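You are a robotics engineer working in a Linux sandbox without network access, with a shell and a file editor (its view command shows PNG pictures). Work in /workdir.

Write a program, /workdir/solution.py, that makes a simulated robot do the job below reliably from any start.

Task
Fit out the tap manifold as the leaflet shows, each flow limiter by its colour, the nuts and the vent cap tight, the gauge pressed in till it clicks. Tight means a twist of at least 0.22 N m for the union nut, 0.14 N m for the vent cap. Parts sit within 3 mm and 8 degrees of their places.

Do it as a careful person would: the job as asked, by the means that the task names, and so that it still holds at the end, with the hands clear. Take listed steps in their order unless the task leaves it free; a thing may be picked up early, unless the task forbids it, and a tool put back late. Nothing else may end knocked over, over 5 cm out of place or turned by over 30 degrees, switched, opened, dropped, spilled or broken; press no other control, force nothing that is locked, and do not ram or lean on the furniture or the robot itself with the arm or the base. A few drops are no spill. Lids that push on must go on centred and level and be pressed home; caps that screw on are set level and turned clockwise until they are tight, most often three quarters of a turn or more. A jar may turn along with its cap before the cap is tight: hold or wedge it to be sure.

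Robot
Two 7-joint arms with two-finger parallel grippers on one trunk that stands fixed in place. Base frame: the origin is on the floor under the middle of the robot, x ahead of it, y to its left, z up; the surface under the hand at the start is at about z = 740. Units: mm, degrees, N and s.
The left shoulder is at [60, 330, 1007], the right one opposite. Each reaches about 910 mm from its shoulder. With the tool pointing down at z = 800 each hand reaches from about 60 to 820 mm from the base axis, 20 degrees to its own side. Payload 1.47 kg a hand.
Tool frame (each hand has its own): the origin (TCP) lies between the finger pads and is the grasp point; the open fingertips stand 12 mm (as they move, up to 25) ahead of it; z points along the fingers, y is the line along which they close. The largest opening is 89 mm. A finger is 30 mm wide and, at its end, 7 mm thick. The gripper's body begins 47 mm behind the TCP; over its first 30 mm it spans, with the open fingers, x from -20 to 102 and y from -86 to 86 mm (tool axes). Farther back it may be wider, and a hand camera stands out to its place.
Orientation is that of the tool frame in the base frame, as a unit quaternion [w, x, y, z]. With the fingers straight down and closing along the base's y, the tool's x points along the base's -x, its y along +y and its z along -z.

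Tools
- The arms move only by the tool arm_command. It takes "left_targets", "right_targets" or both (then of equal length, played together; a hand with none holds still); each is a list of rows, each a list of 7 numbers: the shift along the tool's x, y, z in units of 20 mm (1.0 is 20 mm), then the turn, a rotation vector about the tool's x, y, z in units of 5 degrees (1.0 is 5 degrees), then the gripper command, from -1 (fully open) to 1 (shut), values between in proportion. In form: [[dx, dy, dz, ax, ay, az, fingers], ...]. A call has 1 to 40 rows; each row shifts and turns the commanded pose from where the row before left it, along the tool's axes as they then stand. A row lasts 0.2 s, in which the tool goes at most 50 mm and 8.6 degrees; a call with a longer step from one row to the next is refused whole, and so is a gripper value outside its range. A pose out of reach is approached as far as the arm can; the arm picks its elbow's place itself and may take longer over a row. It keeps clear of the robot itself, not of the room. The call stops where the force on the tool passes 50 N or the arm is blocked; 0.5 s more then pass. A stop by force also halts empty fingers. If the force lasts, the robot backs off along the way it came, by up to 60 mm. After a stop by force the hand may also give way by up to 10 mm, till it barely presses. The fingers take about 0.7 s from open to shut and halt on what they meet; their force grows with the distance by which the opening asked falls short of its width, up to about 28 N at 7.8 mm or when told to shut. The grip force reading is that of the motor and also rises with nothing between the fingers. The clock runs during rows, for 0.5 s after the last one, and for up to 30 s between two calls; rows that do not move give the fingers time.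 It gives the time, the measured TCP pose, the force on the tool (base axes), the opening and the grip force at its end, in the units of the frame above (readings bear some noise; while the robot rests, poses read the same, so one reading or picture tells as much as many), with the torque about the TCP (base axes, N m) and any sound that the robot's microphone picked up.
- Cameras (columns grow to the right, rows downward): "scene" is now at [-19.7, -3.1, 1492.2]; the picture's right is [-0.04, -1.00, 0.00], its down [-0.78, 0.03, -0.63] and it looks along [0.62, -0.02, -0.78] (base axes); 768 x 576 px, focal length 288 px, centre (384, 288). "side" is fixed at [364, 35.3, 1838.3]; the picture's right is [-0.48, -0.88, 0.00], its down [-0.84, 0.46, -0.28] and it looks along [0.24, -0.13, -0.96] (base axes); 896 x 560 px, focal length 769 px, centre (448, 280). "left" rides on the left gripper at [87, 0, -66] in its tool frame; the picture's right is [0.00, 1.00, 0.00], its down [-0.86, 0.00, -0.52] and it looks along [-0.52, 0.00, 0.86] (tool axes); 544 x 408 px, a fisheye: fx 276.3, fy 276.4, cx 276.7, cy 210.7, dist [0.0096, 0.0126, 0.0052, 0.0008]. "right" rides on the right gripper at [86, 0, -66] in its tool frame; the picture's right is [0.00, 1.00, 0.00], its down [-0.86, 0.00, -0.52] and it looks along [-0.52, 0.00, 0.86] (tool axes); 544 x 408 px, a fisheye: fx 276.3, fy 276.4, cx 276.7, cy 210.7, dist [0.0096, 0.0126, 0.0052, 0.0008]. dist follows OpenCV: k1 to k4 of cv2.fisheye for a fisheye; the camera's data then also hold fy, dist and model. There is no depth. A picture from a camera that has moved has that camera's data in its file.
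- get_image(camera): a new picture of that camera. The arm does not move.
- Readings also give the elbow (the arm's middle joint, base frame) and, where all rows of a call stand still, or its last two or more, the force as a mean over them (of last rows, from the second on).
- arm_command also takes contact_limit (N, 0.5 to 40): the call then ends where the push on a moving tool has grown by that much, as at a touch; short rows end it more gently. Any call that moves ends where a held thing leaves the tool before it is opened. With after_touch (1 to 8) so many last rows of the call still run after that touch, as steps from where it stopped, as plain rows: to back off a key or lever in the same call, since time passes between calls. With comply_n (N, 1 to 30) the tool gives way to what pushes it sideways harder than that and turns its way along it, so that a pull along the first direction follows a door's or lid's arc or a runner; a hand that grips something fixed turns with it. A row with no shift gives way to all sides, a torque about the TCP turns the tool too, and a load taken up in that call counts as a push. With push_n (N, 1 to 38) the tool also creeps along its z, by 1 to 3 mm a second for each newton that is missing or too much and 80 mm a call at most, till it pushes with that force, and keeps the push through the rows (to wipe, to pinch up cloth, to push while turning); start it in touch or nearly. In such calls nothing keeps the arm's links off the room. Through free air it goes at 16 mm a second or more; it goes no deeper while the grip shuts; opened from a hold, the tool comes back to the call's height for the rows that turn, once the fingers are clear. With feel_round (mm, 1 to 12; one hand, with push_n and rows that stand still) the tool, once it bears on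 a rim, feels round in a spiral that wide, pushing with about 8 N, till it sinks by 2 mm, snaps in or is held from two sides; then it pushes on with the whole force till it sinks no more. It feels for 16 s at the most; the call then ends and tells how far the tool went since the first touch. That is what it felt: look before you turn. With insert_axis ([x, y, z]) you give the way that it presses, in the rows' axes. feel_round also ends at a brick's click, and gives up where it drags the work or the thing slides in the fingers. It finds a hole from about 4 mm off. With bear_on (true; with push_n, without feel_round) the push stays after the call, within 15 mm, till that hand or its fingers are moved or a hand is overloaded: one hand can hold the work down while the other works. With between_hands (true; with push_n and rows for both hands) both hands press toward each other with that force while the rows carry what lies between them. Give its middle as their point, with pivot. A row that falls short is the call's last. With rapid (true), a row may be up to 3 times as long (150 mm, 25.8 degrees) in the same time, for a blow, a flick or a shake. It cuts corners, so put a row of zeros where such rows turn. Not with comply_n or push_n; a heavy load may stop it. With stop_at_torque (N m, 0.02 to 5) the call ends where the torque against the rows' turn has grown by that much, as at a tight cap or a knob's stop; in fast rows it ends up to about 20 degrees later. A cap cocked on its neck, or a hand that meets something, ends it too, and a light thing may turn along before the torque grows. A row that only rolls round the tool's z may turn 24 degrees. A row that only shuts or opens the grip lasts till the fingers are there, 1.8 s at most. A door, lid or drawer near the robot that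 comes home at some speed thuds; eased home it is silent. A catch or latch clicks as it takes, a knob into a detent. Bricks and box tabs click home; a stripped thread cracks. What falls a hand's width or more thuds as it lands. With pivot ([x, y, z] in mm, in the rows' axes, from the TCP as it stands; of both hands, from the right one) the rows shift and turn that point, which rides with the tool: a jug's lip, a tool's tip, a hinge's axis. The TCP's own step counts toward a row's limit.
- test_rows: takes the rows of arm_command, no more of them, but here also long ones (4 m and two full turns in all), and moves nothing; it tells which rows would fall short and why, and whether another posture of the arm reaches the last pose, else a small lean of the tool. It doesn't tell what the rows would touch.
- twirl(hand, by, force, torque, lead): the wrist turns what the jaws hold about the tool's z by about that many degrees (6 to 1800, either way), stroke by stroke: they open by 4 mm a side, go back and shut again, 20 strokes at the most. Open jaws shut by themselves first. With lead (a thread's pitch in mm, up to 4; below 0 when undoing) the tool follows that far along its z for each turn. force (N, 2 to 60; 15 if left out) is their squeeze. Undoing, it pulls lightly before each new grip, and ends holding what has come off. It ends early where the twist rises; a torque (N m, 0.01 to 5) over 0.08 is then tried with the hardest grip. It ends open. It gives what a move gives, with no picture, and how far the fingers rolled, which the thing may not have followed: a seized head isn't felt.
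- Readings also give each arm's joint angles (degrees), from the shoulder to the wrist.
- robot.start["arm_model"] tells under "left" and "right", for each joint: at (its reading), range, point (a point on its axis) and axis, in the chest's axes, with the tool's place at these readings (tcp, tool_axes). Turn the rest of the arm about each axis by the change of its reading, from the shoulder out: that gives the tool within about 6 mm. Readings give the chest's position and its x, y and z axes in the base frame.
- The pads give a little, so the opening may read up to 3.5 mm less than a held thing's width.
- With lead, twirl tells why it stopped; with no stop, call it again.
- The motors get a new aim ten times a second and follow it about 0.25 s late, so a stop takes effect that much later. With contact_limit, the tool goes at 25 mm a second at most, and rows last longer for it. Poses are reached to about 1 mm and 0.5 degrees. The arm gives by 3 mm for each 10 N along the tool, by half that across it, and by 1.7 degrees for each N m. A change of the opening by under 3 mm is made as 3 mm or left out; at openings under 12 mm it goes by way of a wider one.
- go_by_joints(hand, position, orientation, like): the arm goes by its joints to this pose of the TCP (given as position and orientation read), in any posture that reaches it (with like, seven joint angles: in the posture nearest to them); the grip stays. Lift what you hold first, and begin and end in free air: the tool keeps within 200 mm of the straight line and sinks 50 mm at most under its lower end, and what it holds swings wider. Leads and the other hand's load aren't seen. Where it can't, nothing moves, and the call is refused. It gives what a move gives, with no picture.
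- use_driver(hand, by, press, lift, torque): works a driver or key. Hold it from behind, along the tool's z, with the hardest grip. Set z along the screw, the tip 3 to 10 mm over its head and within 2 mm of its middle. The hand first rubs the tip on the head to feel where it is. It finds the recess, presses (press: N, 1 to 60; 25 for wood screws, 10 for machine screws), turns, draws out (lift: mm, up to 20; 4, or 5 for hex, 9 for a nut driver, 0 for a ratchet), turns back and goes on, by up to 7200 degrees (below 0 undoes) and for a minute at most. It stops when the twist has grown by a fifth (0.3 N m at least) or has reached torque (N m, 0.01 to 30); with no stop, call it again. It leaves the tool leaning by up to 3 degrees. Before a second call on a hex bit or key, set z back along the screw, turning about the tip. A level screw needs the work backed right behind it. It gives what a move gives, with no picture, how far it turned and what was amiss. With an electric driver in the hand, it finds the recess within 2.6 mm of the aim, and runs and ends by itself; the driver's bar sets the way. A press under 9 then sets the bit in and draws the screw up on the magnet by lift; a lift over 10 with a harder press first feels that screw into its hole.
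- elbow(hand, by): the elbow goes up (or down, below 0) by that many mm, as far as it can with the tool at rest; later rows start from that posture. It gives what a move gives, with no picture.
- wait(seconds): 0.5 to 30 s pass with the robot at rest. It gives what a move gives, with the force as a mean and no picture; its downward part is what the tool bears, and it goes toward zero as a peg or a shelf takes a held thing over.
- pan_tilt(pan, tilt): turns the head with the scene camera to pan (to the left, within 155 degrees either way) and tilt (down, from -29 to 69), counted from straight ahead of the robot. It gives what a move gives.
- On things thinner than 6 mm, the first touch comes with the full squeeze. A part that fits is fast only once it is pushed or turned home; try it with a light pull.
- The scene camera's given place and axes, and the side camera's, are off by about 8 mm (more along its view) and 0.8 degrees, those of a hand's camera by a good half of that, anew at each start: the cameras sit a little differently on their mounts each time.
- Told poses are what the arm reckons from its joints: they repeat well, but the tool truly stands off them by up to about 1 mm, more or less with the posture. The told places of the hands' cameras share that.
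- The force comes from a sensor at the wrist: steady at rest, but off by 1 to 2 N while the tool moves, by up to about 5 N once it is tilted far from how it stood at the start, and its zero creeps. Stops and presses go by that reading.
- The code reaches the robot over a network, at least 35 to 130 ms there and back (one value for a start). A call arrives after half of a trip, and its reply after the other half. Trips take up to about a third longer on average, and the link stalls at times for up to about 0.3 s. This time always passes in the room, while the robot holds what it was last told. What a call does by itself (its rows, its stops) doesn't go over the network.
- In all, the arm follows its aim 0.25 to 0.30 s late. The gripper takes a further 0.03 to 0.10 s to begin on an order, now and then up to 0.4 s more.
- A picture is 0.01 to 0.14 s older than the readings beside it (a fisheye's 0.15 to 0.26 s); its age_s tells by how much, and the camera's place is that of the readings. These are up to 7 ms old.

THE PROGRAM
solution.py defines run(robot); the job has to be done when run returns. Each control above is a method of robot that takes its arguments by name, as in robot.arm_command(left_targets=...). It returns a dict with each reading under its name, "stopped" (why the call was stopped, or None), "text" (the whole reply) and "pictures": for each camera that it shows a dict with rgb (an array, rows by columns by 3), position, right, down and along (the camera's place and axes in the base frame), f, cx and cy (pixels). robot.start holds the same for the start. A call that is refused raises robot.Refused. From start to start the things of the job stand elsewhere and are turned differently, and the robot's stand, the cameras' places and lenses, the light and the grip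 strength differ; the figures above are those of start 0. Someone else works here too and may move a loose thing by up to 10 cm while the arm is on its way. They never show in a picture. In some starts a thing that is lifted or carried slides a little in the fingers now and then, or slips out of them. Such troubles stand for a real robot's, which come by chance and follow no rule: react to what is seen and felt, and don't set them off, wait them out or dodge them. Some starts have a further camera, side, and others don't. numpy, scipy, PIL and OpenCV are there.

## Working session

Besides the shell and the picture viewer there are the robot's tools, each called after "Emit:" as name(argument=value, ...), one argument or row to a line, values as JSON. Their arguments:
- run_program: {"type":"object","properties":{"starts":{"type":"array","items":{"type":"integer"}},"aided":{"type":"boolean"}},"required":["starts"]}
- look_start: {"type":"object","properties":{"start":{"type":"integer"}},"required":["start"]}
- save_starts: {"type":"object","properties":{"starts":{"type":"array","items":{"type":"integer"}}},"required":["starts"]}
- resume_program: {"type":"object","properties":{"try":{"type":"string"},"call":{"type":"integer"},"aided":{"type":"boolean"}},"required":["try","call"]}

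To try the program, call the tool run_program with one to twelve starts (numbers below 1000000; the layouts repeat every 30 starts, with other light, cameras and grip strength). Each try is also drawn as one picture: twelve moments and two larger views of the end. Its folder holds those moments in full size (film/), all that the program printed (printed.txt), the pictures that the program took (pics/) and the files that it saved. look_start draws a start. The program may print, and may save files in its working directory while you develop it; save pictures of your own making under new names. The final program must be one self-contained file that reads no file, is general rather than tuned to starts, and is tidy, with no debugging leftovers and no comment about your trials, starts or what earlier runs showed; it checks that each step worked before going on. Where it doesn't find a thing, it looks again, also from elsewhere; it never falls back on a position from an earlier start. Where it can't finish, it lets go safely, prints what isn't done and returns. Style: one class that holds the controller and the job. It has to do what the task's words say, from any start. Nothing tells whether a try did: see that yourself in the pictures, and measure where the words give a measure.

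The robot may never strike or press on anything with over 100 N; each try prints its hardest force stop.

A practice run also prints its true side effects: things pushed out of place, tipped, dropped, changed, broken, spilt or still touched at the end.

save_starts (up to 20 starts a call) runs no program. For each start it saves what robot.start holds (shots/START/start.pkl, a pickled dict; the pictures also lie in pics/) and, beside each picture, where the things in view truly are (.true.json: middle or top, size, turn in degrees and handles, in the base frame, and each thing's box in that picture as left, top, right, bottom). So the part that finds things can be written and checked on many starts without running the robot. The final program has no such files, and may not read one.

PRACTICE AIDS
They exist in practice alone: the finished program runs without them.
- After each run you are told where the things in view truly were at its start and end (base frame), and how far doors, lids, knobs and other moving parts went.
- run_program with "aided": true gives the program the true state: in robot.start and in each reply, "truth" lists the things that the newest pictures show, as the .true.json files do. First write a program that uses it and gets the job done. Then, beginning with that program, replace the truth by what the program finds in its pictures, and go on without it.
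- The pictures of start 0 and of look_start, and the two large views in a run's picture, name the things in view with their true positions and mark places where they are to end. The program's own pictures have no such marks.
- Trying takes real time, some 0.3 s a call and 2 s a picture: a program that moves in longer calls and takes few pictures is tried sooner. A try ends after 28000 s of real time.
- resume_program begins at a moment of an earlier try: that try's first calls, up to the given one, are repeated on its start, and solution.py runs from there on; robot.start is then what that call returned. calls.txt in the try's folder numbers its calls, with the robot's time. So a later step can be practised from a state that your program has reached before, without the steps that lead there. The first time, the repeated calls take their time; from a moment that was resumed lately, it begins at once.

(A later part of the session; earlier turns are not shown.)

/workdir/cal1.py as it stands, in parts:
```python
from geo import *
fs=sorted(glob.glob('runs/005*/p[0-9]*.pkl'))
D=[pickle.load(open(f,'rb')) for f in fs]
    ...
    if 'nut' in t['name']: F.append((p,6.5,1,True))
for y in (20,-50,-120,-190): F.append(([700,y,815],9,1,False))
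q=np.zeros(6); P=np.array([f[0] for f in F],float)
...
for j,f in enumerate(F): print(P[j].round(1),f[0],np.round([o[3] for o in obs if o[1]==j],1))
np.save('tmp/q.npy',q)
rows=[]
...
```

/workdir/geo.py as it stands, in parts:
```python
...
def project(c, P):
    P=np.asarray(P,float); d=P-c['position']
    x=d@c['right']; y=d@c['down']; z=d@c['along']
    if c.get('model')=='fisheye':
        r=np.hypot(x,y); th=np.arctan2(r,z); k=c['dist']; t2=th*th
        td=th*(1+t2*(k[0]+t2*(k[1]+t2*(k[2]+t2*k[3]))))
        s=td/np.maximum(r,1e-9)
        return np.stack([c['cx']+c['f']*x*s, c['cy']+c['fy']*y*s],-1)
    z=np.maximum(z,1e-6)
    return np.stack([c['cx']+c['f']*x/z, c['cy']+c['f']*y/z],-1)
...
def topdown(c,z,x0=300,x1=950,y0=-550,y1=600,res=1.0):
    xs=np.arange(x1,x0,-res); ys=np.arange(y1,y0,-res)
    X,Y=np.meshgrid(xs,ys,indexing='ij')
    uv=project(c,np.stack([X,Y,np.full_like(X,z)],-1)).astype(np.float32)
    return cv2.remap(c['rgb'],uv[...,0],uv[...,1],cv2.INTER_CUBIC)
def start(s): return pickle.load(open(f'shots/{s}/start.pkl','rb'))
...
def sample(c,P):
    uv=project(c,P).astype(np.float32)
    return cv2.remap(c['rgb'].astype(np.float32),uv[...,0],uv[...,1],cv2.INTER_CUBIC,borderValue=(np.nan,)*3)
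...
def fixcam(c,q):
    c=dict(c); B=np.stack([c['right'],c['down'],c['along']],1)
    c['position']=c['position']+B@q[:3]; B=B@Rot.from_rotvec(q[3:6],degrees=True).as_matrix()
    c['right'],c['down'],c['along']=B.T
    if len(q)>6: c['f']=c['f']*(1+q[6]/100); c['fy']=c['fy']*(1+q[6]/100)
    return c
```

View /workdir/tmp/a.png

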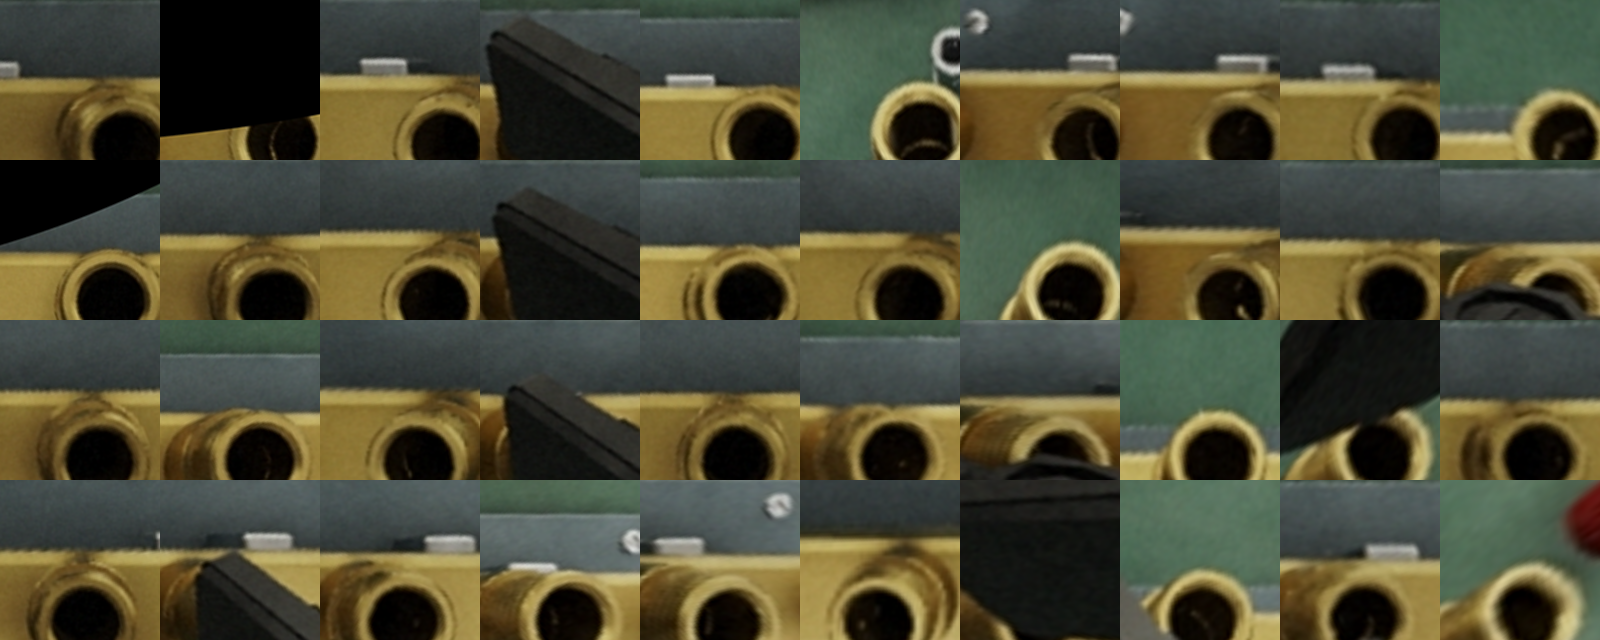

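```bash
cd /workdir; sed -i 's/for y in (20,-50,-120,-190): F.append((\[700,y,815\],9,1,False))/for y in (10,-58,-126,-194): F.append(([686,y,815],8.5,1,False))\nF.append(([686,78,805],5.5,1,False))/' cal1.py; python3 cal1.py; cat > m1.py <<'EOF'
from geo import *
fs=sorted(glob.glob('runs/005*/p[0-9]*.pkl'))
D=[pickle.load(open(f,'rb')) for f in fs]; q=np.load('tmp/q.npy')
def vert(c,x,y,hw=25,z0=735,z1=835,res=0.25):
    d=np.array([x,y,0.])-c['position']; d[2]=0; d/=np.linalg.norm(d); u=np.array([d[1],-d[0],0])
    S,Z=np.meshgrid(np.arange(-hw,hw,res),np.arange(z1,z0,-res))
    P=np.array([x,y,0.])+S[...,None]*u+Z[...,None]*[0,0,1.]
    im=np.nan_to_num(sample(c,P)).clip(0,255).astype(np.uint8)
    for z in range(740,835,10): cv2.line(im,(0,int((z1-z)/res)),(12,int((z1-z)/res)),(255,0,0),1); cv2.putText(im,str(z),(13,int((z1-z)/res)+4),0,.35,(255,255,255))
    return im
c=fixcam(D[13]['pic'],q)
a=np.hstack([vert(c,686,y) for y in (78,10,-58,-126,-194,-262)]+[vert(c,807,-325)])
b=topdown(fixcam(D[4]['pic'],q),790,620,760,-330,230,0.4)
cv2.imwrite('tmp/a.png',np.vstack([a,b])[...,::-1])
EOF
python3 m1.py
```

```text
31 [ 0.04  2.92  1.97  0.67  0.03 -0.51] 0.5356906070084204
54 [-0.94  1.21  2.64  0.26  0.23 -0.52] 0.5053663233951831
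54 [-0.87  1.07  2.64  0.24  0.21 -0.52] 0.5019614301309261
[584.1 -69.5 759.2] [586.0, -69.0, 760.0] [5.1 5.3 5.  5.2 5.3 5.4 5.1 5.5]
[ 593.7 -207.9  760.2] [594.0, -207.0, 760.0] [5.2 5.2]
[765.6   4.9 758. ] [767.0, 5.0, 760.0] [5.2 5.3 5.2 5.3 5.3 5.4 5.3]
[590.1  28.8 759.4] [592.0, 29.0, 760.0] [5.3 5.2 5.3 5.2 5.4]
[ 584.2 -118.7  763.6] [586.0, -118.0, 765.0] [6.5 6.5 6.5 6.4 6.6 6.6 6.6]
[ 576.6 -251.9  764.8] [578.0, -252.0, 765.0] [6.5 6.5]
[ 584.  -337.9  764.9] [585.0, -338.0, 765.0] [6.5]
[ 691. -440.  765.] [691.0, -440.0, 765.0] []
[684.5   9.  815.5] [686, 10, 815] [8.6 8.8 8.7 9. ]
[685.2 -57.3 814.5] [686, -58, 815] [8.8 9.  8.8 8.8 9.  8.7 9.1]
[ 685.3 -123.9  814.3] [686, -126, 815] [8.3 8.9 8.8 8.9 8.8 8.9 8.8]
[ 685.4 -190.7  814.2] [686, -194, 815] [9. 9.]
[685.1  70.6 810.5] [686, 78, 805] [6.1 6.1]
```

View /workdir/tmp/a.png

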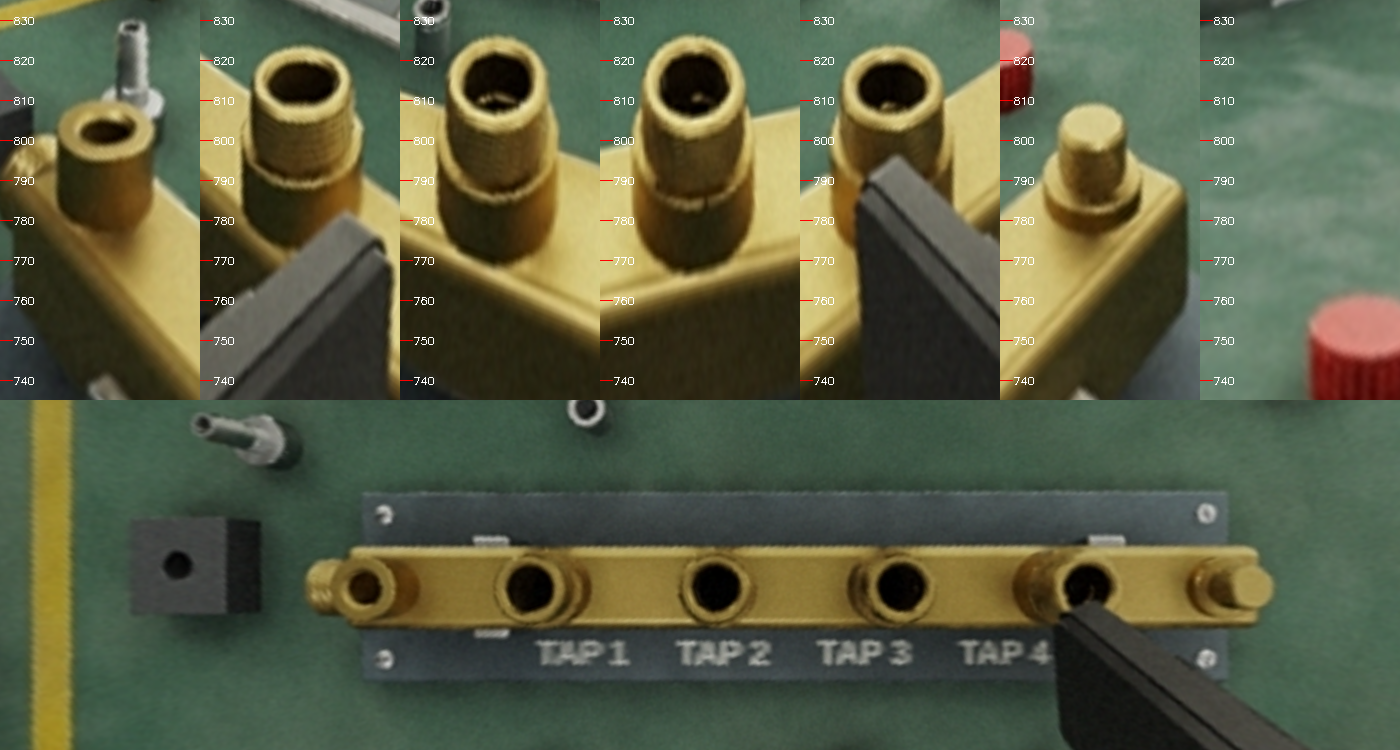

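```bash
cd /workdir; cat > base.py <<'EOF'
import numpy as np, cv2, pickle
from scipy.spatial.transform import Rotation as Rot
np.set_printoptions(suppress=True, precision=2, linewidth=200)
DOWN = np.diag([-1.0, 1.0, -1.0]); UP = np.array([0, 0, 1.0])
def rz(a): return Rot.from_euler('z', a, degrees=True).as_matrix()
def qmat(q): return Rot.from_quat([q[1], q[2], q[3], q[0]]).as_matrix()
def lean(yaw, tilt):
    t = np.radians(tilt); c, n = np.cos(t), np.sin(t)
    return rz(yaw) @ np.array([[c, 0, n], [0, -1, 0], [n, 0, -c]])
def tip(o): return 12 + np.sqrt(55 ** 2 - (35.465 - (89 - o) / 2) ** 2) - 42.04
def tcp_for(p, yaw, tilt, o, a):
    R = lean(yaw, tilt)
    return np.array(p, float) - a * rz(yaw)[:, 0] - R @ [-15, 0, tip(o)], R
class Base:
    def __init__(s, robot):
        s.r = robot; s.last = robot.start; s.n = 0
        s.grip = {h: 1.0 - 2 * s.last[h + '_opening'] / 89 if s.last[h + '_grasp_force'] < 5 else 1.0 for h in ('left', 'right')}
        s.grip = {h: float(np.clip(g, -1, 1)) for h, g in s.grip.items()}
        s.cmd = {h: s.pose(h) for h in ('left', 'right')}
    def pose(s, h):
        return np.array(s.last[h + '_position'], float), qmat(s.last[h + '_orientation'])
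    def say(s, tag, h):
        pp, RR = s.pose(h); p, R = s.cmd[h]
        print(tag, h[0], pp, 'e', pp - p, 'F', s.last[h + '_contact_force'], 'T', s.last[h + '_wrist_torque'], 'op', s.last[h + '_opening'], s.last[h + '_grasp_force'], s.last['stopped'] or '', [l for l in s.last['text'].split('\n') if not l.startswith(('left', 'right', 'chest', 'head', 't:', 'stopped'))])
    def go(s, h, p, R=None, step=45., astep=8., tag=None, **kw):
        p0, R0 = s.cmd[h]
        if R is None: R = R0
        rv = Rot.from_matrix(R0.T @ R).as_rotvec(degrees=True)
        d = np.array(p, float) - p0
        n = int(max(1, np.ceil(np.linalg.norm(d) / step), np.ceil(np.linalg.norm(rv) / astep)))
        out = []; Rc = R0
        for i in range(n):
            out.append([float(v) for v in list(Rc.T @ d / n / 20) + list(rv / n / 5) + [s.grip[h]]])
            Rc = Rc @ Rot.from_rotvec(rv / n, degrees=True).as_matrix()
        s.last = s.r.arm_command(**{h + '_targets': out}, **kw)
        s.cmd[h] = (np.array(p, float), R)
        if tag or s.last['stopped']: s.say(tag or 'go', h)
        if s.last['stopped']: s.cmd[h] = s.pose(h)
        return s.last
    def wait(s, h=None, t=0.5, tag='wait'):
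        s.last = s.r.wait(seconds=t)
        if h: s.say(tag, h)
    def pic(s, cam, name=None):
        s.wait()
        r = s.r.get_image(camera=cam)
        p = r['pictures'][cam]
        s.n += 1
        pickle.dump({'pic': p, 'truth': r.get('truth'), 'last': {k: v for k, v in s.last.items() if k != 'pictures'}}, open(f'p{s.n:03d}_{name or cam}.pkl', 'wb'))
        return p
    def flip(s):
        s.last = s.r.arm_command(left_targets=[[0, 0, 0, 0, 0, -4.5, -1.0]] * 8, right_targets=[[0, 0, 0, 0, 0, 4.5, -1.0]] * 8)
        for h in s.cmd: s.cmd[h] = (s.cmd[h][0], s.cmd[h][1] @ rz(180))
    def fingers(s, h, o, tag=None):
        s.grip[h] = float(np.clip(1 - 2 * o / 89, -1, 1))
        s.last = s.r.arm_command(**{h + '_targets': [[0, 0, 0, 0, 0, 0, s.grip[h]]]})
        if tag: s.say(tag, h)
EOF
cat > e3.py <<'EOF'
def put(b, h, src, z, o, a, dst, zend, name, yaw0=15, yaw1=20, tilt=30, wide=14):
    p, R = tcp_for([src[0], src[1], 740 + z], yaw0, tilt, o, a)
    b.go(h, [p[0], p[1], 900], R)
    b.fingers(h, o + wide)
    b.go(h, p + 40 * UP)
    b.pic(h, name + '_over')
    b.go(h, p, step=15, contact_limit=6, tag='down')
    b.wait(h)
    b.fingers(h, 0, 'shut')
    b.pic(h, name + '_held')
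    b.go(h, [p[0], p[1], 900])
    p, R = tcp_for([dst[0], dst[1], 815 + z], yaw1, tilt, o, a)
    b.go(h, [p[0], p[1], 900], R)
    return p
def run(robot):
    b = Base(robot)
    b.go('left', [450, 300, 1030], DOWN)
    b.go('right', [450, -300, 1030], DOWN, tag='a'); b.wait('right'); b.wait('right')
    b.flip()
    b.go('left', [450, 350, 950], lean(0, 30), tag='l'); b.wait('left')
    b.go('right', [450, -250, 950], lean(0, 30), tag='r'); b.wait('right'); b.wait('right')
    h = 'right'; port = [685.4, -190.7]
    p = put(b, h, [593.3, -207.7], 7, 16, 4, port, 0, 'str')
    b.go(h, p + 5 * UP); b.pic(h, 'str_hover'); b.say('hover', h)
    b.go(h, p - 9 * UP, step=2, contact_limit=3, tag='in')
    b.wait(h)
    b.fingers(h, 26, 'open'); b.go(h, p + 30 * UP); b.pic(h, 'str_in')
    b.go(h, [p[0], p[1], 900])
    p = put(b, h, [484, -173.5], 5, 16, 4, port, 0, 'lim')
    b.go(h, p + 5 * UP); b.pic(h, 'lim_hover'); b.say('hover', h)
    b.go(h, p - 7 * UP, step=2, contact_limit=3, tag='in')
    b.wait(h)
    b.fingers(h, 26, 'open'); b.go(h, p + 30 * UP); b.pic(h, 'lim_in')
    b.go(h, [p[0], p[1], 900])
    b.go(h, [620, -190, 870], lean(0, 70)); b.pic(h, 'side')
    b.go(h, [620, -190, 900], lean(0, 30))
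    p = put(b, h, [494, 55.5], 20, 10, 6, port, 0, 'tail', yaw0=40)
    b.go(h, p + 10 * UP); b.pic(h, 'tail_hover'); b.say('hover', h)
    b.go(h, p - 15 * UP, step=2, contact_limit=3, tag='in')
    b.wait(h)
    b.fingers(h, 26, 'open'); b.go(h, p + 30 * UP); b.pic(h, 'tail_in')
    b.go(h, [p[0], p[1], 920])
    b.go(h, [620, -190, 870], lean(0, 70)); b.pic(h, 'side')
    b.go(h, [620, -190, 920], lean(0, 30))
EOF
cat base.py e3.py > solution.py; cat > show.py <<'EOF'
import cv2,numpy as np,glob,pickle,sys
run=sys.argv[1]; idx=[int(a) for a in sys.argv[2:]]
fs=sorted(glob.glob(f'runs/{run}*/p[0-9]*.pkl'))
ims=[]
for i in idx or range(1,len(fs)+1):
    im=pickle.load(open(fs[i-1],'rb'))['pic']['rgb'][...,::-1].copy(); im=cv2.resize(im[130:370,160:400],(360,360),interpolation=cv2.INTER_CUBIC)
    cv2.putText(im,fs[i-1].split('/')[-1][1:-4],(5,20),0,0.6,(0,255,255),2); ims.append(im)
while len(ims)%4: ims.append(ims[0]*0)
cv2.imwrite('tmp/a.png',np.vstack([np.hstack(ims[i:i+4]) for i in range(0,len(ims),4)]))
EOF
```

```text
(no output)
```

Emit:
run_program(
  starts=[0],
  aided=true,
)

```text
start 0: the program ran to its end; ended at 90 s after 84 calls; force stops 0; side effects: none; picture: runs/006_start0/film.png
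truly, at the start (base frame, mm): mesh strainer middle [586.0, -69.0, 750.0], turned 119.0 degrees; green flow limiter middle [485.0, -173.0, 748.0], turned 85.0 degrees; hose tail middle [754.0, 160.0, 760.0], turned -25.0 degrees; mesh strainer middle [594.0, -207.0, 750.0], turned 133.0 degrees; orange flow limiter middle [432.0, -389.0, 748.0], turned 29.0 degrees; hose tail middle [432.0, 67.0, 760.0], turned 142.0 degrees; mesh strainer middle [767.0, 5.0, 750.0], turned -124.0 degrees; blue flow limiter middle [384.0, -225.0, 748.0], turned -61.0 degrees; hose tail middle [581.0, 284.0, 760.0], turned 44.0 degrees; mesh strainer middle [592.0, 29.0, 750.0], turned -68.0 degrees; green flow limiter middle [500.0, -375.0, 748.0], turned -174.0 degrees; hose tail middle [495.0, 56.0, 760.0], turned -52.0 degrees; union nut middle [586.0, -118.0, 752.0], turned -61.0 degrees; union nut middle [578.0, -252.0, 752.0], turned 178.0 degrees; union nut middle [585.0, -338.0, 752.0], turned 165.0 degrees; union nut middle [691.0, -440.0, 752.0], turned -161.0 degrees
truly, at the end (base frame, mm): mesh strainer middle [586.0, -69.0, 750.0], turned 119.0 degrees; green flow limiter middle [686.0, -188.0, 819.0], turned 96.0 degrees; hose tail middle [754.0, 160.0, 760.0], turned -25.0 degrees; mesh strainer middle [686.0, -189.0, 801.0], turned 126.0 degrees; orange flow limiter middle [432.0, -389.0, 748.0], turned 29.0 degrees; hose tail middle [432.0, 67.0, 760.0], turned 142.0 degrees; mesh strainer middle [767.0, 5.0, 750.0], turned -124.0 degrees; blue flow limiter middle [384.0, -225.0, 748.0], turned -61.0 degrees; hose tail middle [581.0, 284.0, 760.0], turned 44.0 degrees; mesh strainer middle [592.0, 29.0, 750.0], turned -68.0 degrees; green flow limiter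 middle [500.0, -375.0, 748.0], turned -174.0 degrees; hose tail middle [686.0, -188.0, 838.0], turned -74.0 degrees; union nut middle [586.0, -118.0, 752.0], turned -61.0 degrees; union nut middle [578.0, -252.0, 752.0], turned 178.0 degrees; union nut middle [585.0, -338.0, 752.0], turned 165.0 degrees; union nut middle [691.0, -440.0, 752.0], turned -161.0 degrees
ut r [ 590.  -208.7  777.4] e [ 0.07 -0.1   1.29] F [0.0, 0.1, 0.7] T [-0.02, 0.01, -0.01] op 16.1 27.9  []
hover r [ 681.7 -192.9  856.6] e [-0.43 -1.01  0.49] F [-0.1, -0.2, 0.1] T [0.02, 0.01, 0.01] op 16.1 27.8  []
in r [ 681.9 -192.8  855.2] e [-0.23 -0.91 13.09] F [-0.1, -0.2, 0.6] T [0.02, 0.03, 0.01] op 16.1 28.3 stopped in row 4 (right hand): the force on the tool changed by as much as was asked; the commanded pose now lies on the row's line, as far along as the tool got []
wait r [ 681.9 -192.8  855.2] e [0. 0. 0.] F [0.1, -0.2, 0.3] T [0.02, 0.04, 0.02] op 16.1 27.6  []
open r [ 682.  -192.8  855.2] e [0.1 0.  0. ] F [-0.1, -0.1, 0.2] T [0.01, 0.02, 0.01] op 26.0 0.0  []
down r [ 480.5 -174.1  774.9] e [-0.13  0.3   0.79] F [-0.2, -0.1, 0.1] T [0.02, -0.01, 0.01] op 29.9 0.1  []
wait r [ 480.4 -174.2  775. ] e [-0.23  0.2   0.89] F [0.0, 0.0, 0.1] T [0.0, 0.01, 0.0] op 29.9 0.1  []
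shut r [ 480.6 -174.1  774. ] e [-0.03  0.3  -0.11] F [0.0, 0.0, 0.1] T [0.0, 0.01, 0.0] op 16.1 27.8  []
hover r [ 681.7 -191.6  853.6] e [-0.43  0.29 -0.51] F [0.0, -0.1, 0.2] T [0.01, 0.03, 0.01] op 16.1 27.9  []
in r [ 681.9 -190.9  847. ] e [-0.23  0.99  4.89] F [0.3, 0.5, 0.6] T [0.03, 0.04, 0.02] op 16.1 27.7 stopped in row 6 (right hand): the force on the tool changed by as much as was asked; the commanded pose now lies on the row's line, as far along as the tool got []
wait r [ 681.9 -190.9  847. ] e [0. 0. 0.] F [0.5, 2.1, 0.4] T [0.08, 0.03, 0.02] op 16.1 28.0  []
open r [ 682.5 -191.7  846.6] e [ 0.6 -0.8 -0.4] F [0.1, 0.2, 0.1] T [-0.03, 0.03, -0.01] op 25.5 0.1  []
down r [490.4  52.  788.6] e [ 0.55 -0.02 -0.39] F [0.1, 0.1, 0.1] T [-0.02, 0.02, -0.01] op 25.5 0.1  []
wait r [490.4  51.9 788.8] e [ 0.55 -0.12 -0.19] F [0.1, 0.1, 0.0] T [-0.01, 0.02, 0.0] op 25.5 0.1  []
shut r [490.4  51.9 789. ] e [ 0.55 -0.12  0.01] F [0.2, 0.2, 0.6] T [-0.01, 0.02, -0.01] op 12.1 28.0  []
hover r [ 680.2 -192.5  874.4] e [-0.11  0.05  0.41] F [-0.3, 2.4, 1.4] T [0.08, 0.0, -0.01] op 12.1 28.3  []
in r [ 680.2 -193.3  873.4] e [-0.11 -0.75 24.41] F [0.2, 0.8, 0.2] T [-0.11, 0.05, -0.05] op 12.1 27.7 stopped in row 3 (right hand): the force on the tool changed by as much as was asked; the commanded pose now lies on the row's line, as far along as the tool got []
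wait r [ 680.3 -193.1  873.5] e [0.1 0.2 0.1] F [-0.1, -0.1, 0.0] T [-0.03, 0.02, -0.01] op 12.1 27.5  []
open r [ 680.4 -193.2  873.6] e [0.2 0.1 0.2] F [-0.1, 0.2, 0.1] T [-0.03, 0.01, -0.02] op 25.5 0.1  []
```

```bash
cd /workdir; head -11 runs/006_start0/printed.txt | cut -c1-200; python3 show.py 006 2 3 4 6 7 8 9 10 11 12 13 14
```

```text
a r [ 449.5 -301.  1029.9] e [-0.5 -1.  -0.1] F [-0.1, 0.0, 0.0] T [0.0, 0.0, 0.0] op 88.9 0.2  []
wait r [ 449.3 -300.5 1030.1] e [-0.7 -0.5  0.1] F [-0.1, 0.0, -0.1] T [0.0, -0.01, 0.0] op 88.9 0.0  []
wait r [ 449.4 -300.5 1030.1] e [-0.6 -0.5  0.1] F [0.1, -0.1, -0.1] T [0.01, 0.02, 0.0] op 88.9 0.1  []
l l [449.6 349.6 950.7] e [-0.4 -0.4  0.7] F [-0.2, 0.1, 0.2] T [-0.02, -0.02, -0.02] op 88.9 0.0  []
wait l [449.7 350.4 950.1] e [-0.3  0.4  0.1] F [0.3, -0.1, 0.5] T [0.0, 0.07, 0.0] op 88.9 0.1  []
r r [ 450.3 -250.2  950.5] e [ 0.3 -0.2  0.5] F [-0.2, 0.0, 0.4] T [-0.01, 0.0, 0.0] op 88.9 0.1  []
wait r [ 450.3 -250.2  950.3] e [ 0.3 -0.2  0.3] F [-0.2, 0.1, 0.2] T [-0.01, 0.0, 0.0] op 88.9 0.1  []
wait r [ 450.3 -250.2  950.3] e [ 0.3 -0.2  0.3] F [-0.2, 0.1, 0.3] T [-0.01, 0.0, 0.0] op 88.9 0.1  []
down r [ 590.1 -208.7  777.1] e [ 0.17 -0.1   0.99] F [-0.1, 0.1, 0.1] T [-0.02, 0.0, -0.01] op 29.7 0.1  []
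wait r [ 589.9 -208.8  777.2] e [-0.03 -0.2   1.09] F [-0.1, 0.2, 0.2] T [-0.03, 0.01, -0.01] op 29.7 0.0  []
shut r [ 590.  -208.7  777.4] e [ 0.07 -0.1   1.29] F [0.0, 0.1, 0.7] T [-0.02, 0.01, -0.01] op 16.1 27.9  []
```

View /workdir/tmp/a.png

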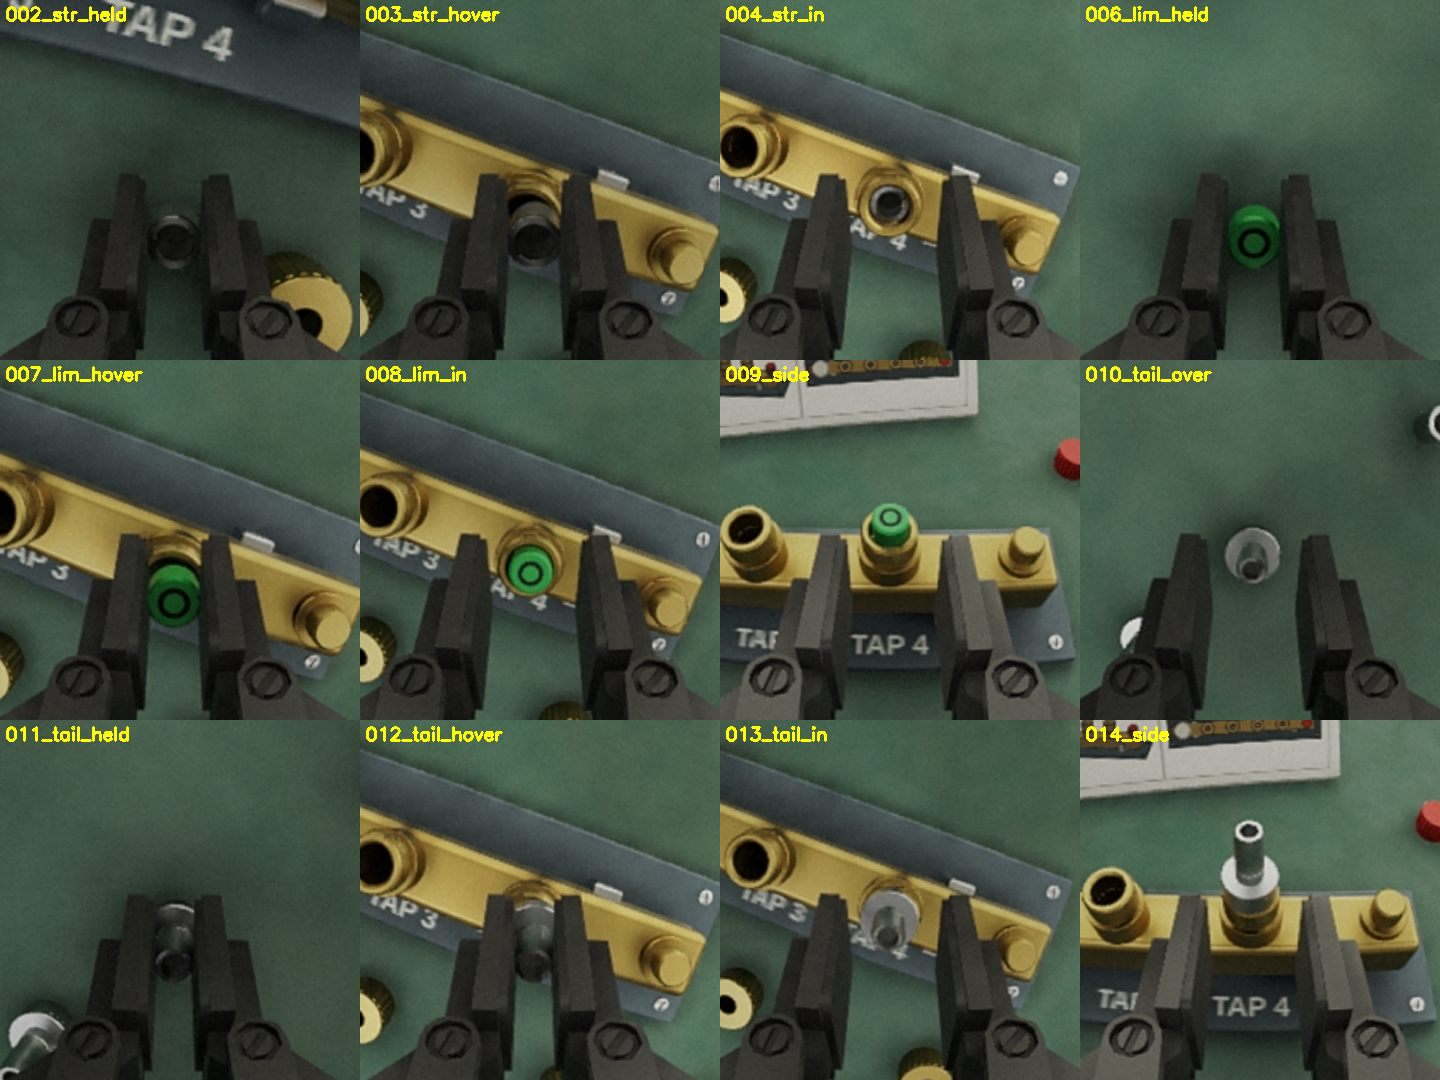

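```bash
cd /workdir; cat >> base.py <<'EOF'
    def settle(s, h, p, n=3, tol=0.3):
        for i in range(n):
            e = np.array(p) - s.pose(h)[0]
            if np.linalg.norm(e) < tol: break
            s.go(h, s.cmd[h][0] + e); print('  settle', e, '->', np.array(p) - s.pose(h)[0])
    def turn(s, h, c, ang, dz=0, per=7., tag='turn', **kw):
        p0, R0 = s.cmd[h]; n = int(np.ceil(abs(ang) / per))
        ax = R0.T @ UP
        rows = [[float(v) for v in list(ax * dz / n / 20) + list(ax * ang / n / 5) + [s.grip[h]]]] * n
        piv = R0.T @ (np.array([c[0], c[1], p0[2]]) - p0)
        s.last = s.r.arm_command(**{h + '_targets': rows}, pivot=[float(v) for v in piv], **kw)
        cc = np.array([c[0], c[1], p0[2]])
        s.cmd[h] = (cc + rz(ang) @ (p0 - cc) + dz * UP, rz(ang) @ R0)
        R = s.pose(h)[1]
        if tag: s.say(tag + ' yaw %.1f' % np.degrees(np.arctan2(R[0, 1], -R[1, 1])), h)
        if s.last['stopped']: s.cmd[h] = s.pose(h)
EOF
cat > e4.py <<'EOF'
def run(robot):
    b = Base(robot); h = 'right'; port = [685.6, -190.0]
    p, R = tcp_for([584, -338, 746], 0, 30, 32, 8)
    b.go(h, [p[0], p[1], 920], R); b.fingers(h, 50); b.go(h, p + 40 * UP); b.pic(h, 'nut_over')
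    b.go(h, p, step=15, contact_limit=6, tag='down'); b.settle(h, p)
    b.fingers(h, 0, 'shut'); b.pic(h, 'nut_held')
    b.go(h, [p[0], p[1], 940])
    p, R = tcp_for([*port, 815 + 6], 50, 30, 32, 8)
    b.go(h, [p[0], p[1], 940], R); b.go(h, p + 48 * UP); b.settle(h, p + 48 * UP); b.pic(h, 'nut_hover')
    b.go(h, p + 20 * UP, step=3, contact_limit=4, tag='in1'); b.pic(h, 'nut_half')
    b.go(h, p - 20 * UP, step=2, contact_limit=4, tag='in2'); b.pic(h, 'nut_on')
    ax = [float(v) for v in -R.T @ UP]
    b.go(h, b.cmd[h][0], push_n=4, insert_axis=ax, tag='push'); b.cmd[h] = b.pose(h)
EOF
cat base.py e4.py > solution.py
```

```text
(no output)
```

Emit:
resume_program(
  try="006_start0",
  call=84,
  aided=true,
)

```text
start 0: the program ran to its end; ended at 119 s after 27 calls; force stops 0; side effects: mf nut2 is still touched; picture: runs/007_start0/film.png
truly, at the start (base frame, mm): mesh strainer middle [586.0, -69.0, 750.0], turned 119.0 degrees; green flow limiter middle [485.0, -173.0, 748.0], turned 85.0 degrees; hose tail middle [754.0, 160.0, 760.0], turned -25.0 degrees; mesh strainer middle [594.0, -207.0, 750.0], turned 133.0 degrees; orange flow limiter middle [432.0, -389.0, 748.0], turned 29.0 degrees; hose tail middle [432.0, 67.0, 760.0], turned 142.0 degrees; mesh strainer middle [767.0, 5.0, 750.0], turned -124.0 degrees; blue flow limiter middle [384.0, -225.0, 748.0], turned -61.0 degrees; hose tail middle [581.0, 284.0, 760.0], turned 44.0 degrees; mesh strainer middle [592.0, 29.0, 750.0], turned -68.0 degrees; green flow limiter middle [500.0, -375.0, 748.0], turned -174.0 degrees; hose tail middle [495.0, 56.0, 760.0], turned -52.0 degrees; union nut middle [586.0, -118.0, 752.0], turned -61.0 degrees; union nut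 middle [578.0, -252.0, 752.0], turned 178.0 degrees; union nut middle [585.0, -338.0, 752.0], turned 165.0 degrees; union nut middle [691.0, -440.0, 752.0], turned -161.0 degrees
truly, at the end (base frame, mm): mesh strainer middle [586.0, -69.0, 750.0], turned 119.0 degrees; green flow limiter middle [687.0, -187.0, 822.0], turned 103.0 degrees; hose tail middle [754.0, 160.0, 760.0], turned -25.0 degrees; mesh strainer middle [686.0, -189.0, 801.0], turned 126.0 degrees; orange flow limiter middle [432.0, -389.0, 748.0], turned 29.0 degrees; hose tail middle [432.0, 67.0, 760.0], turned 142.0 degrees; mesh strainer middle [767.0, 5.0, 750.0], turned -124.0 degrees; blue flow limiter middle [384.0, -225.0, 748.0], turned -61.0 degrees; hose tail middle [581.0, 284.0, 760.0], turned 44.0 degrees; mesh strainer middle [592.0, 29.0, 750.0], turned -68.0 degrees; green flow limiter middle [500.0, -375.0, 748.0], turned -174.0 degrees; hose tail middle [691.0, -177.0, 839.0], turned -72.0 degrees; union nut middle [586.0, -118.0, 752.0], turned -61.0 degrees; union nut middle [578.0, -252.0, 752.0], turned 178.0 degrees; union nut middle [681.0, -201.0, 845.0], turned -147.0 degrees; union nut middle [691.0, -440.0, 752.0], turned -161.0 degrees
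down r [ 575.  -338.1  775.1] e [-1.73 -0.1   0.37] F [-0.3, 0.6, 0.0] T [-0.07, -0.01, -0.03] op 49.5 0.1  []
  settle [ 1.73  0.1  -0.37] -> [-0.57  1.1  -0.77]
  settle [-0.57  1.1  -0.77] -> [0.63 0.1  0.63]
  settle [0.63 0.1  0.63] -> [-0.57  0.2   0.53]
shut r [ 577.2 -338.1  774.8] e [-1.33 -1.4   0.57] F [0.3, 0.1, 0.3] T [-0.02, 0.06, -0.02] op 34.1 28.2  []
  settle [20.63 27.23  0.03] -> [ 6.73 15.13  0.03]
  settle [ 6.73 15.13  0.03] -> [ 4.63 11.53  0.03]
  settle [ 4.63 11.53  0.03] -> [2.73 8.83 0.63]
in1 r [ 670.  -214.8  893.3] e [-10.93 -19.23  23.57] F [0.2, 0.4, 1.5] T [0.02, -0.01, -0.01] op 34.1 28.0 stopped in row 7 (right hand): the force on the tool changed by as much as was asked; the commanded pose now lies on the row's line, as far along as the tool got []
in2 r [ 673.9 -206.7  866.3] e [ -7.03 -11.13  36.57] F [-0.3, 0.0, 0.6] T [-0.01, 0.07, 0.01] op 33.2 26.3 stopped in row 16 (right hand): the force on the tool changed by as much as was asked; the commanded pose now lies on the row's line, as far along as the tool got []
push r [ 673.9 -206.9  866. ] e [ 0.  -0.2 -0.3] F [-0.5, -0.1, 1.7] T [-0.01, 0.06, 0.0] op 33.2 26.0  []
```

```bash
cd /workdir; python3 -c "
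import pickle,glob
for f in sorted(glob.glob('runs/007*/p0*.pkl'))+sorted(glob.glob('runs/006*/p0*.pkl')):
    d=pickle.load(open(f,'rb'))['last']; print(f[-20:],d['t'],d['right_position'],d['right_orientation'],d['right_joint angles'],d['right_elbow'])
"; cat runs/007_start0/calls.txt | tail -28 | tr '\n' ';'; python3 show.py 007
```

```text
t0/p001_nut_over.pkl 94.5 [575.7, -339.0, 815.6] [0.0, 0.966, -0.001, 0.257] [-43.0, 33.2, 59.1, 124.6, 94.8, -29.8, -100.7] [223.8, -422.0, 1237.1]
t0/p002_nut_held.pkl 102.0 [577.2, -338.0, 774.8] [0.002, 0.966, -0.001, 0.257] [-38.7, 37.4, 53.4, 128.5, 77.3, -30.1, -84.2] [245.0, -424.0, 1221.1]
0/p003_nut_hover.pkl 110.1 [678.0, -204.1, 897.1] [-0.087, 0.908, 0.33, 0.243] [-26.8, 81.3, 101.6, 70.3, 91.6, -74.0, -175.0] [340.0, -414.2, 1061.9]
t0/p004_nut_half.pkl 113.2 [669.9, -213.3, 893.3] [-0.09, 0.908, 0.329, 0.246] [-30.6, 81.8, 101.7, 75.6, 91.8, -73.1, -173.2] [334.9, -433.1, 1059.1]
art0/p005_nut_on.pkl 118.1 [674.0, -206.7, 866.3] [-0.09, 0.908, 0.329, 0.243] [-29.7, 83.4, 99.3, 75.6, 90.6, -70.8, -172.8] [338.1, -428.8, 1049.1]
t0/p001_str_over.pkl 18.0 [589.7, -209.3, 816.7] [-0.034, 0.958, 0.124, 0.256] [15.8, 18.1, 2.3, 135.3, 33.2, -3.9, -30.7] [195.0, -290.1, 1268.9]
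t0/p002_str_held.pkl 23.5 [589.9, -208.7, 777.4] [-0.034, 0.958, 0.124, 0.257] [6.6, 25.2, 12.2, 134.3, 32.7, -10.8, -32.3] [229.0, -298.9, 1250.2]
0/p003_str_hover.pkl 28.1 [681.7, -192.9, 856.6] [-0.043, 0.951, 0.167, 0.255] [24.4, 25.9, -10.9, 114.0, 32.8, 12.3, -34.5] [223.0, -266.9, 1247.9]
art0/p004_str_in.pkl 33.5 [682.0, -191.9, 880.5] [-0.043, 0.951, 0.167, 0.255] [26.5, 23.4, -13.7, 113.6, 29.7, 15.3, -31.4] [212.2, -267.9, 1256.0]
t0/p005_lim_over.pkl 39.1 [480.6, -174.3, 814.0] [-0.035, 0.958, 0.126, 0.257] [24.1, 9.0, -14.9, 139.7, -108.6, -5.1, 105.0] [153.0, -303.1, 1287.9]
t0/p006_lim_held.pkl 44.5 [480.5, -174.1, 774.0] [-0.035, 0.957, 0.126, 0.257] [4.7, 16.4, 8.3, 134.5, -135.4, 1.1, 132.2] [190.9, -312.0, 1273.0]
0/p007_lim_hover.pkl 50.1 [681.7, -191.6, 853.6] [-0.046, 0.951, 0.17, 0.254] [32.3, 27.5, -19.0, 112.6, 43.3, 14.7, -42.2] [220.9, -248.1, 1244.0]
art0/p008_lim_in.pkl 56.0 [682.0, -192.4, 878.8] [-0.047, 0.951, 0.169, 0.255] [34.3, 24.8, -22.0, 112.7, 39.2, 17.5, -38.4] [209.0, -252.0, 1252.1]
start0/p009_side.pkl 59.9 [619.9, -190.5, 869.7] [0.001, 0.82, -0.001, 0.572] [-11.8, 46.8, 42.3, 133.3, 28.1, -74.5, -31.7] [302.1, -344.1, 1179.0]
0/p010_tail_over.pkl 68.2 [490.3, 51.8, 828.7] [-0.088, 0.909, 0.327, 0.244] [6.4, 43.1, 56.7, 105.2, 103.7, -38.1, -114.6] [274.9, -262.0, 1200.9]
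0/p011_tail_held.pkl 73.5 [490.4, 51.9, 789.0] [-0.089, 0.907, 0.331, 0.243] [9.9, 44.7, 51.0, 108.4, 95.5, -33.8, -105.8] [278.8, -249.9, 1191.9]
/p012_tail_hover.pkl 78.5 [680.2, -192.5, 874.4] [-0.047, 0.951, 0.168, 0.255] [-20.3, 54.7, 62.4, 78.0, 116.5, -48.4, -149.4] [314.2, -374.1, 1155.9]
rt0/p013_tail_in.pkl 83.6 [680.2, -192.1, 894.2] [-0.045, 0.951, 0.168, 0.255] [-20.2, 54.3, 64.0, 75.8, 117.5, -51.2, -151.0] [311.9, -372.0, 1159.0]
start0/p014_side.pkl 87.8 [620.2, -190.3, 870.3] [-0.001, 0.819, 0.0, 0.574] [-19.3, 53.2, 51.5, 132.5, 26.3, -77.9, -40.2] [313.4, -374.9, 1156.1]
84 89.6 s arm_command;85 91.0 s arm_command;86 92.2 s arm_command;87 93.5 s arm_command;88 94.5 s wait;89 94.6 s get_image;90 96.8 s arm_command;91 97.6 s arm_command;92 98.4 s arm_command;93 99.2 s arm_command;94 101.0 s arm_command;95 102.0 s wait;96 102.0 s get_image;97 103.6 s arm_command;98 105.7 s arm_command;99 106.7 s arm_command;100 107.5 s arm_command;101 108.2 s arm_command;102 109.0 s arm_command;103 110.1 s wait;104 110.1 s get_image;105 112.2 s arm_command;106 113.2 s wait;107 113.2 s get_image;108 117.1 s arm_command;109 118.1 s wait;110 118.1 s get_image;111 118.9 s arm_command;
```

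View /workdir/tmp/a.png

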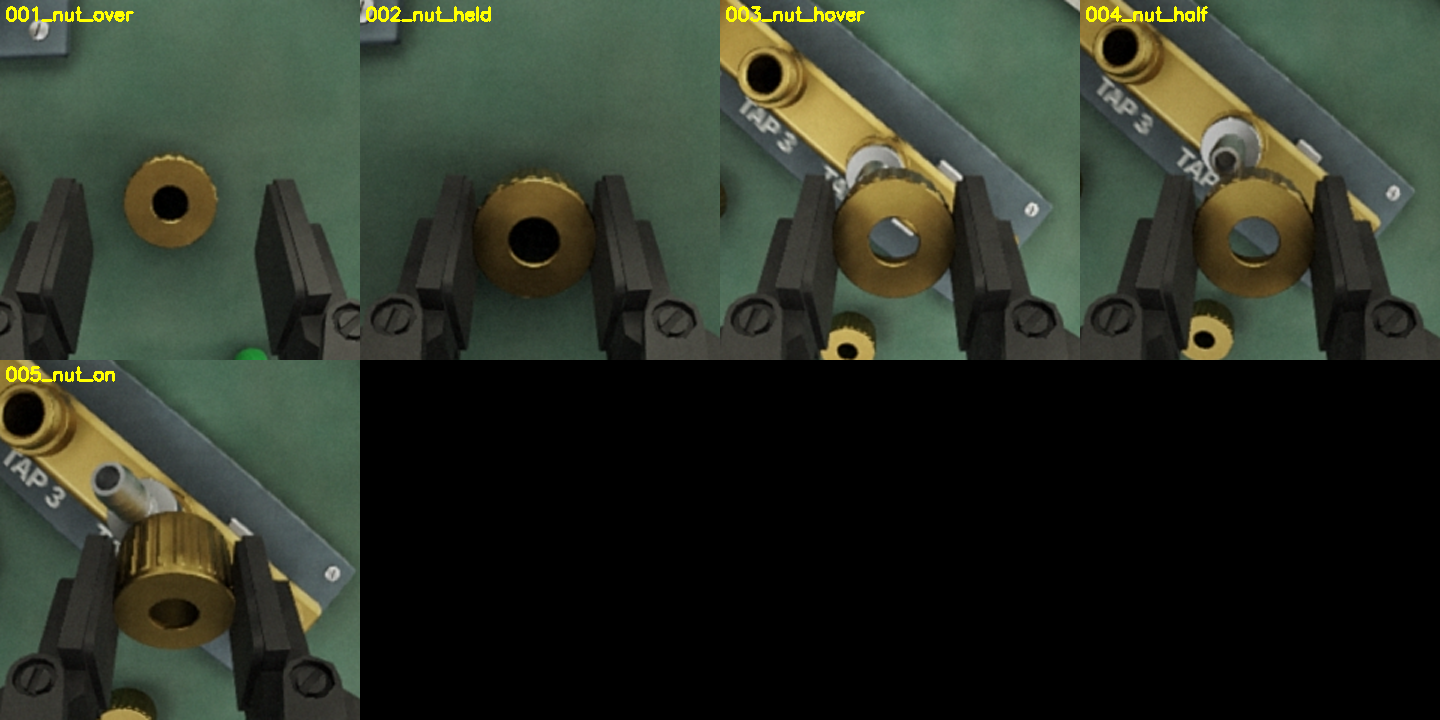

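```bash
cd /workdir; cat > kin.py <<'EOF'
from geo import *
from base import lean
class Arm:
    def __init__(s,m,chest):
        s.at=np.array(m['at']); s.pt=np.array(m['point'])+chest; s.ax=np.array(m['axis']); s.ax/=np.linalg.norm(s.ax,axis=1)[:,None]
        s.tcp=np.array(m['tcp'])+chest; s.R=Rot.from_matrix(np.array(m['tool_axes']).T).as_matrix(); s.rng=np.array(m['range'])
    def fk(s,q):
        R=np.eye(3); t=np.zeros(3); P=[];A=[]
        for p,a,d in zip(s.pt,s.ax,np.radians(q-s.at)):
            P.append(R@p+t); A.append(R@a)
            Q=cv2.Rodrigues(a*d)[0]; t=R@(p-Q@p)+t; R=R@Q
        return R@s.tcp+t,R@s.R,np.array(P),np.array(A)
    def ik(s,p,R,q):
        q=np.array(q,float)
        for it in range(60):
            pp,RR,P,A=s.fk(q)
            e=np.r_[p-pp,200*cv2.Rodrigues(R@RR.T)[0].ravel()]
            J=np.vstack([np.cross(A,pp-P).T,200*A.T]); w=5.0
            J=np.vstack([J,w*np.eye(7)[[2,4]]]); e2=np.r_[e,-w*np.radians(q[[2,4]])]
            dq=np.degrees(np.linalg.solve(J.T@J+4*np.eye(7),J.T@e2)); q+=dq*min(1,15/max(1e-9,abs(dq).max()))
            if abs(dq).max()<0.05: break
        return q,np.linalg.norm(e)
if __name__=='__main__':
    d=start(0)
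    for h,sg in(('right',-1),('left',1)):
        a=Arm(d['arm_model'][h],np.array(d['chest position']))
        print(h,a.fk(np.array([0,0,0,90,0,90,0.]))[:2])
    a=Arm(d['arm_model']['right'],np.array(d['chest position']))
    print(a.fk(np.array([24.4, 25.9, -10.9, 114.0, 32.8, 12.3, -34.5]))[0])
    for z in (770,850):
      for D in (300,350,400,450,500,550,600,650,700,750,800,850):
        out=[]
        for t in (0,10,20,30,40):
            q,e=a.ik(np.array([60+D,-330,z]),lean(0,t),[0,20,0,110,0,30,0]); out.append('%5.0f%5.0f'%(q[3],q[5]) if e<1 else ' '*10)
        print(z,D,' |'.join(out))
    for D,t in ((400,0),(400,15),(400,30),(550,15),(550,30),(700,15),(700,30),(780,30)):
        print(D,t,[a.ik(np.array([60+D,-330,770]),lean(y,t),[0,20,0,110,0,30,0])[0][[2,4,5,6]].round().tolist() for y in (10,25,45)])
EOF
python3 kin.py
```

```text
right (array([ 530.88, -329.73, 1130.73]), array([[ 1.,  0., -0.],
       [ 0., -1., -0.],
       [-0.,  0., -1.]]))
left (array([ 530.98,  330.18, 1130.82]), array([[ 1.,  0.,  0.],
       [ 0., -1., -0.],
       [ 0.,  0., -1.]]))
[ 681.35 -193.22  856.53]
770 300   164   22 |  172    7 |  178  -12 |  182  -37 |  182  -67
770 350   154   24 |  162    8 |  169  -10 |  174  -31 |  175  -56
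770 400   144   27 |  152   11 |  159   -7 |  164  -26 |  167  -48
770 450   133   30 |  142   14 |  149   -3 |  155  -22 |  158  -42
770 500   122   35 |  131   19 |  139    2 |  145  -17 |  149  -35
770 550   109   40 |  120   23 |  128    6 |  135  -11 |  139  -29
770 600    95   46 |  107   29 |  117   11 |  124   -6 |  128  -23
770 650    79   53 |   93   35 |  104   17 |  112   -0 |  117  -17
770 700    55   64 |   75   43 |   89   24 |   98    6 |  104  -11
770 750            |   49   55 |   70   33 |   82   14 |   90   -3
770 800            |           |   35   49 |   61   24 |   72    6
770 850            |           |           |           |   41   20
850 300   160   42 |  169   31 |  177   19 |  185    4 |  191  -20
850 350   151   41 |  160   28 |  168   13 |  176   -4 |  181  -26
850 400   141   41 |  150   27 |  159   12 |  166   -5 |  171  -26
850 450   131   43 |  140   29 |  149   13 |  156   -5 |  162  -24
850 500   119   46 |  130   31 |  139   15 |  146   -2 |  152  -21
850 550   107   50 |  118   34 |  128   18 |  136    1 |  142  -17
850 600    93   55 |  106   39 |  116   22 |  125    5 |  131  -13
850 650    76   62 |   91   44 |  103   27 |  113    9 |  119   -8
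850 700    50   73 |   74   51 |   88   33 |   99   15 |  107   -3
850 750            |   45   64 |   69   41 |   83   22 |   93    4
850 800            |           |   33   57 |   62   31 |   75   12
850 850            |           |           |           |   48   24
400 0 [[0.0, -0.0, 27.0, -10.0], [0.0, -0.0, 27.0, -25.0], [0.0, -0.0, 27.0, -45.0]]
400 15 [[13.0, 13.0, 3.0, -22.0], [17.0, 31.0, 7.0, -53.0], [13.0, 37.0, 15.0, -80.0]]
400 30 [[10.0, -17.0, -26.0, -2.0], [37.0, -34.0, -19.0, -11.0], [7.0, 83.0, 21.0, -127.0]]
550 15 [[5.0, 3.0, 15.0, -14.0], [10.0, 8.0, 18.0, -35.0], [14.0, 12.0, 24.0, -60.0]]
550 30 [[15.0, -4.0, -10.0, -12.0], [34.0, -2.0, -4.0, -35.0], [43.0, 10.0, 9.0, -69.0]]
700 15 [[2.0, 2.0, 34.0, -12.0], [5.0, 4.0, 36.0, -31.0], [8.0, 7.0, 43.0, -54.0]]
700 30 [[9.0, 3.0, 7.0, -16.0], [19.0, 8.0, 13.0, -40.0], [23.0, 15.0, 27.0, -67.0]]
780 30 [[6.0, 3.0, 21.0, -16.0], [13.0, 8.0, 27.0, -38.0], [16.0, 13.0, 42.0, -62.0]]
```

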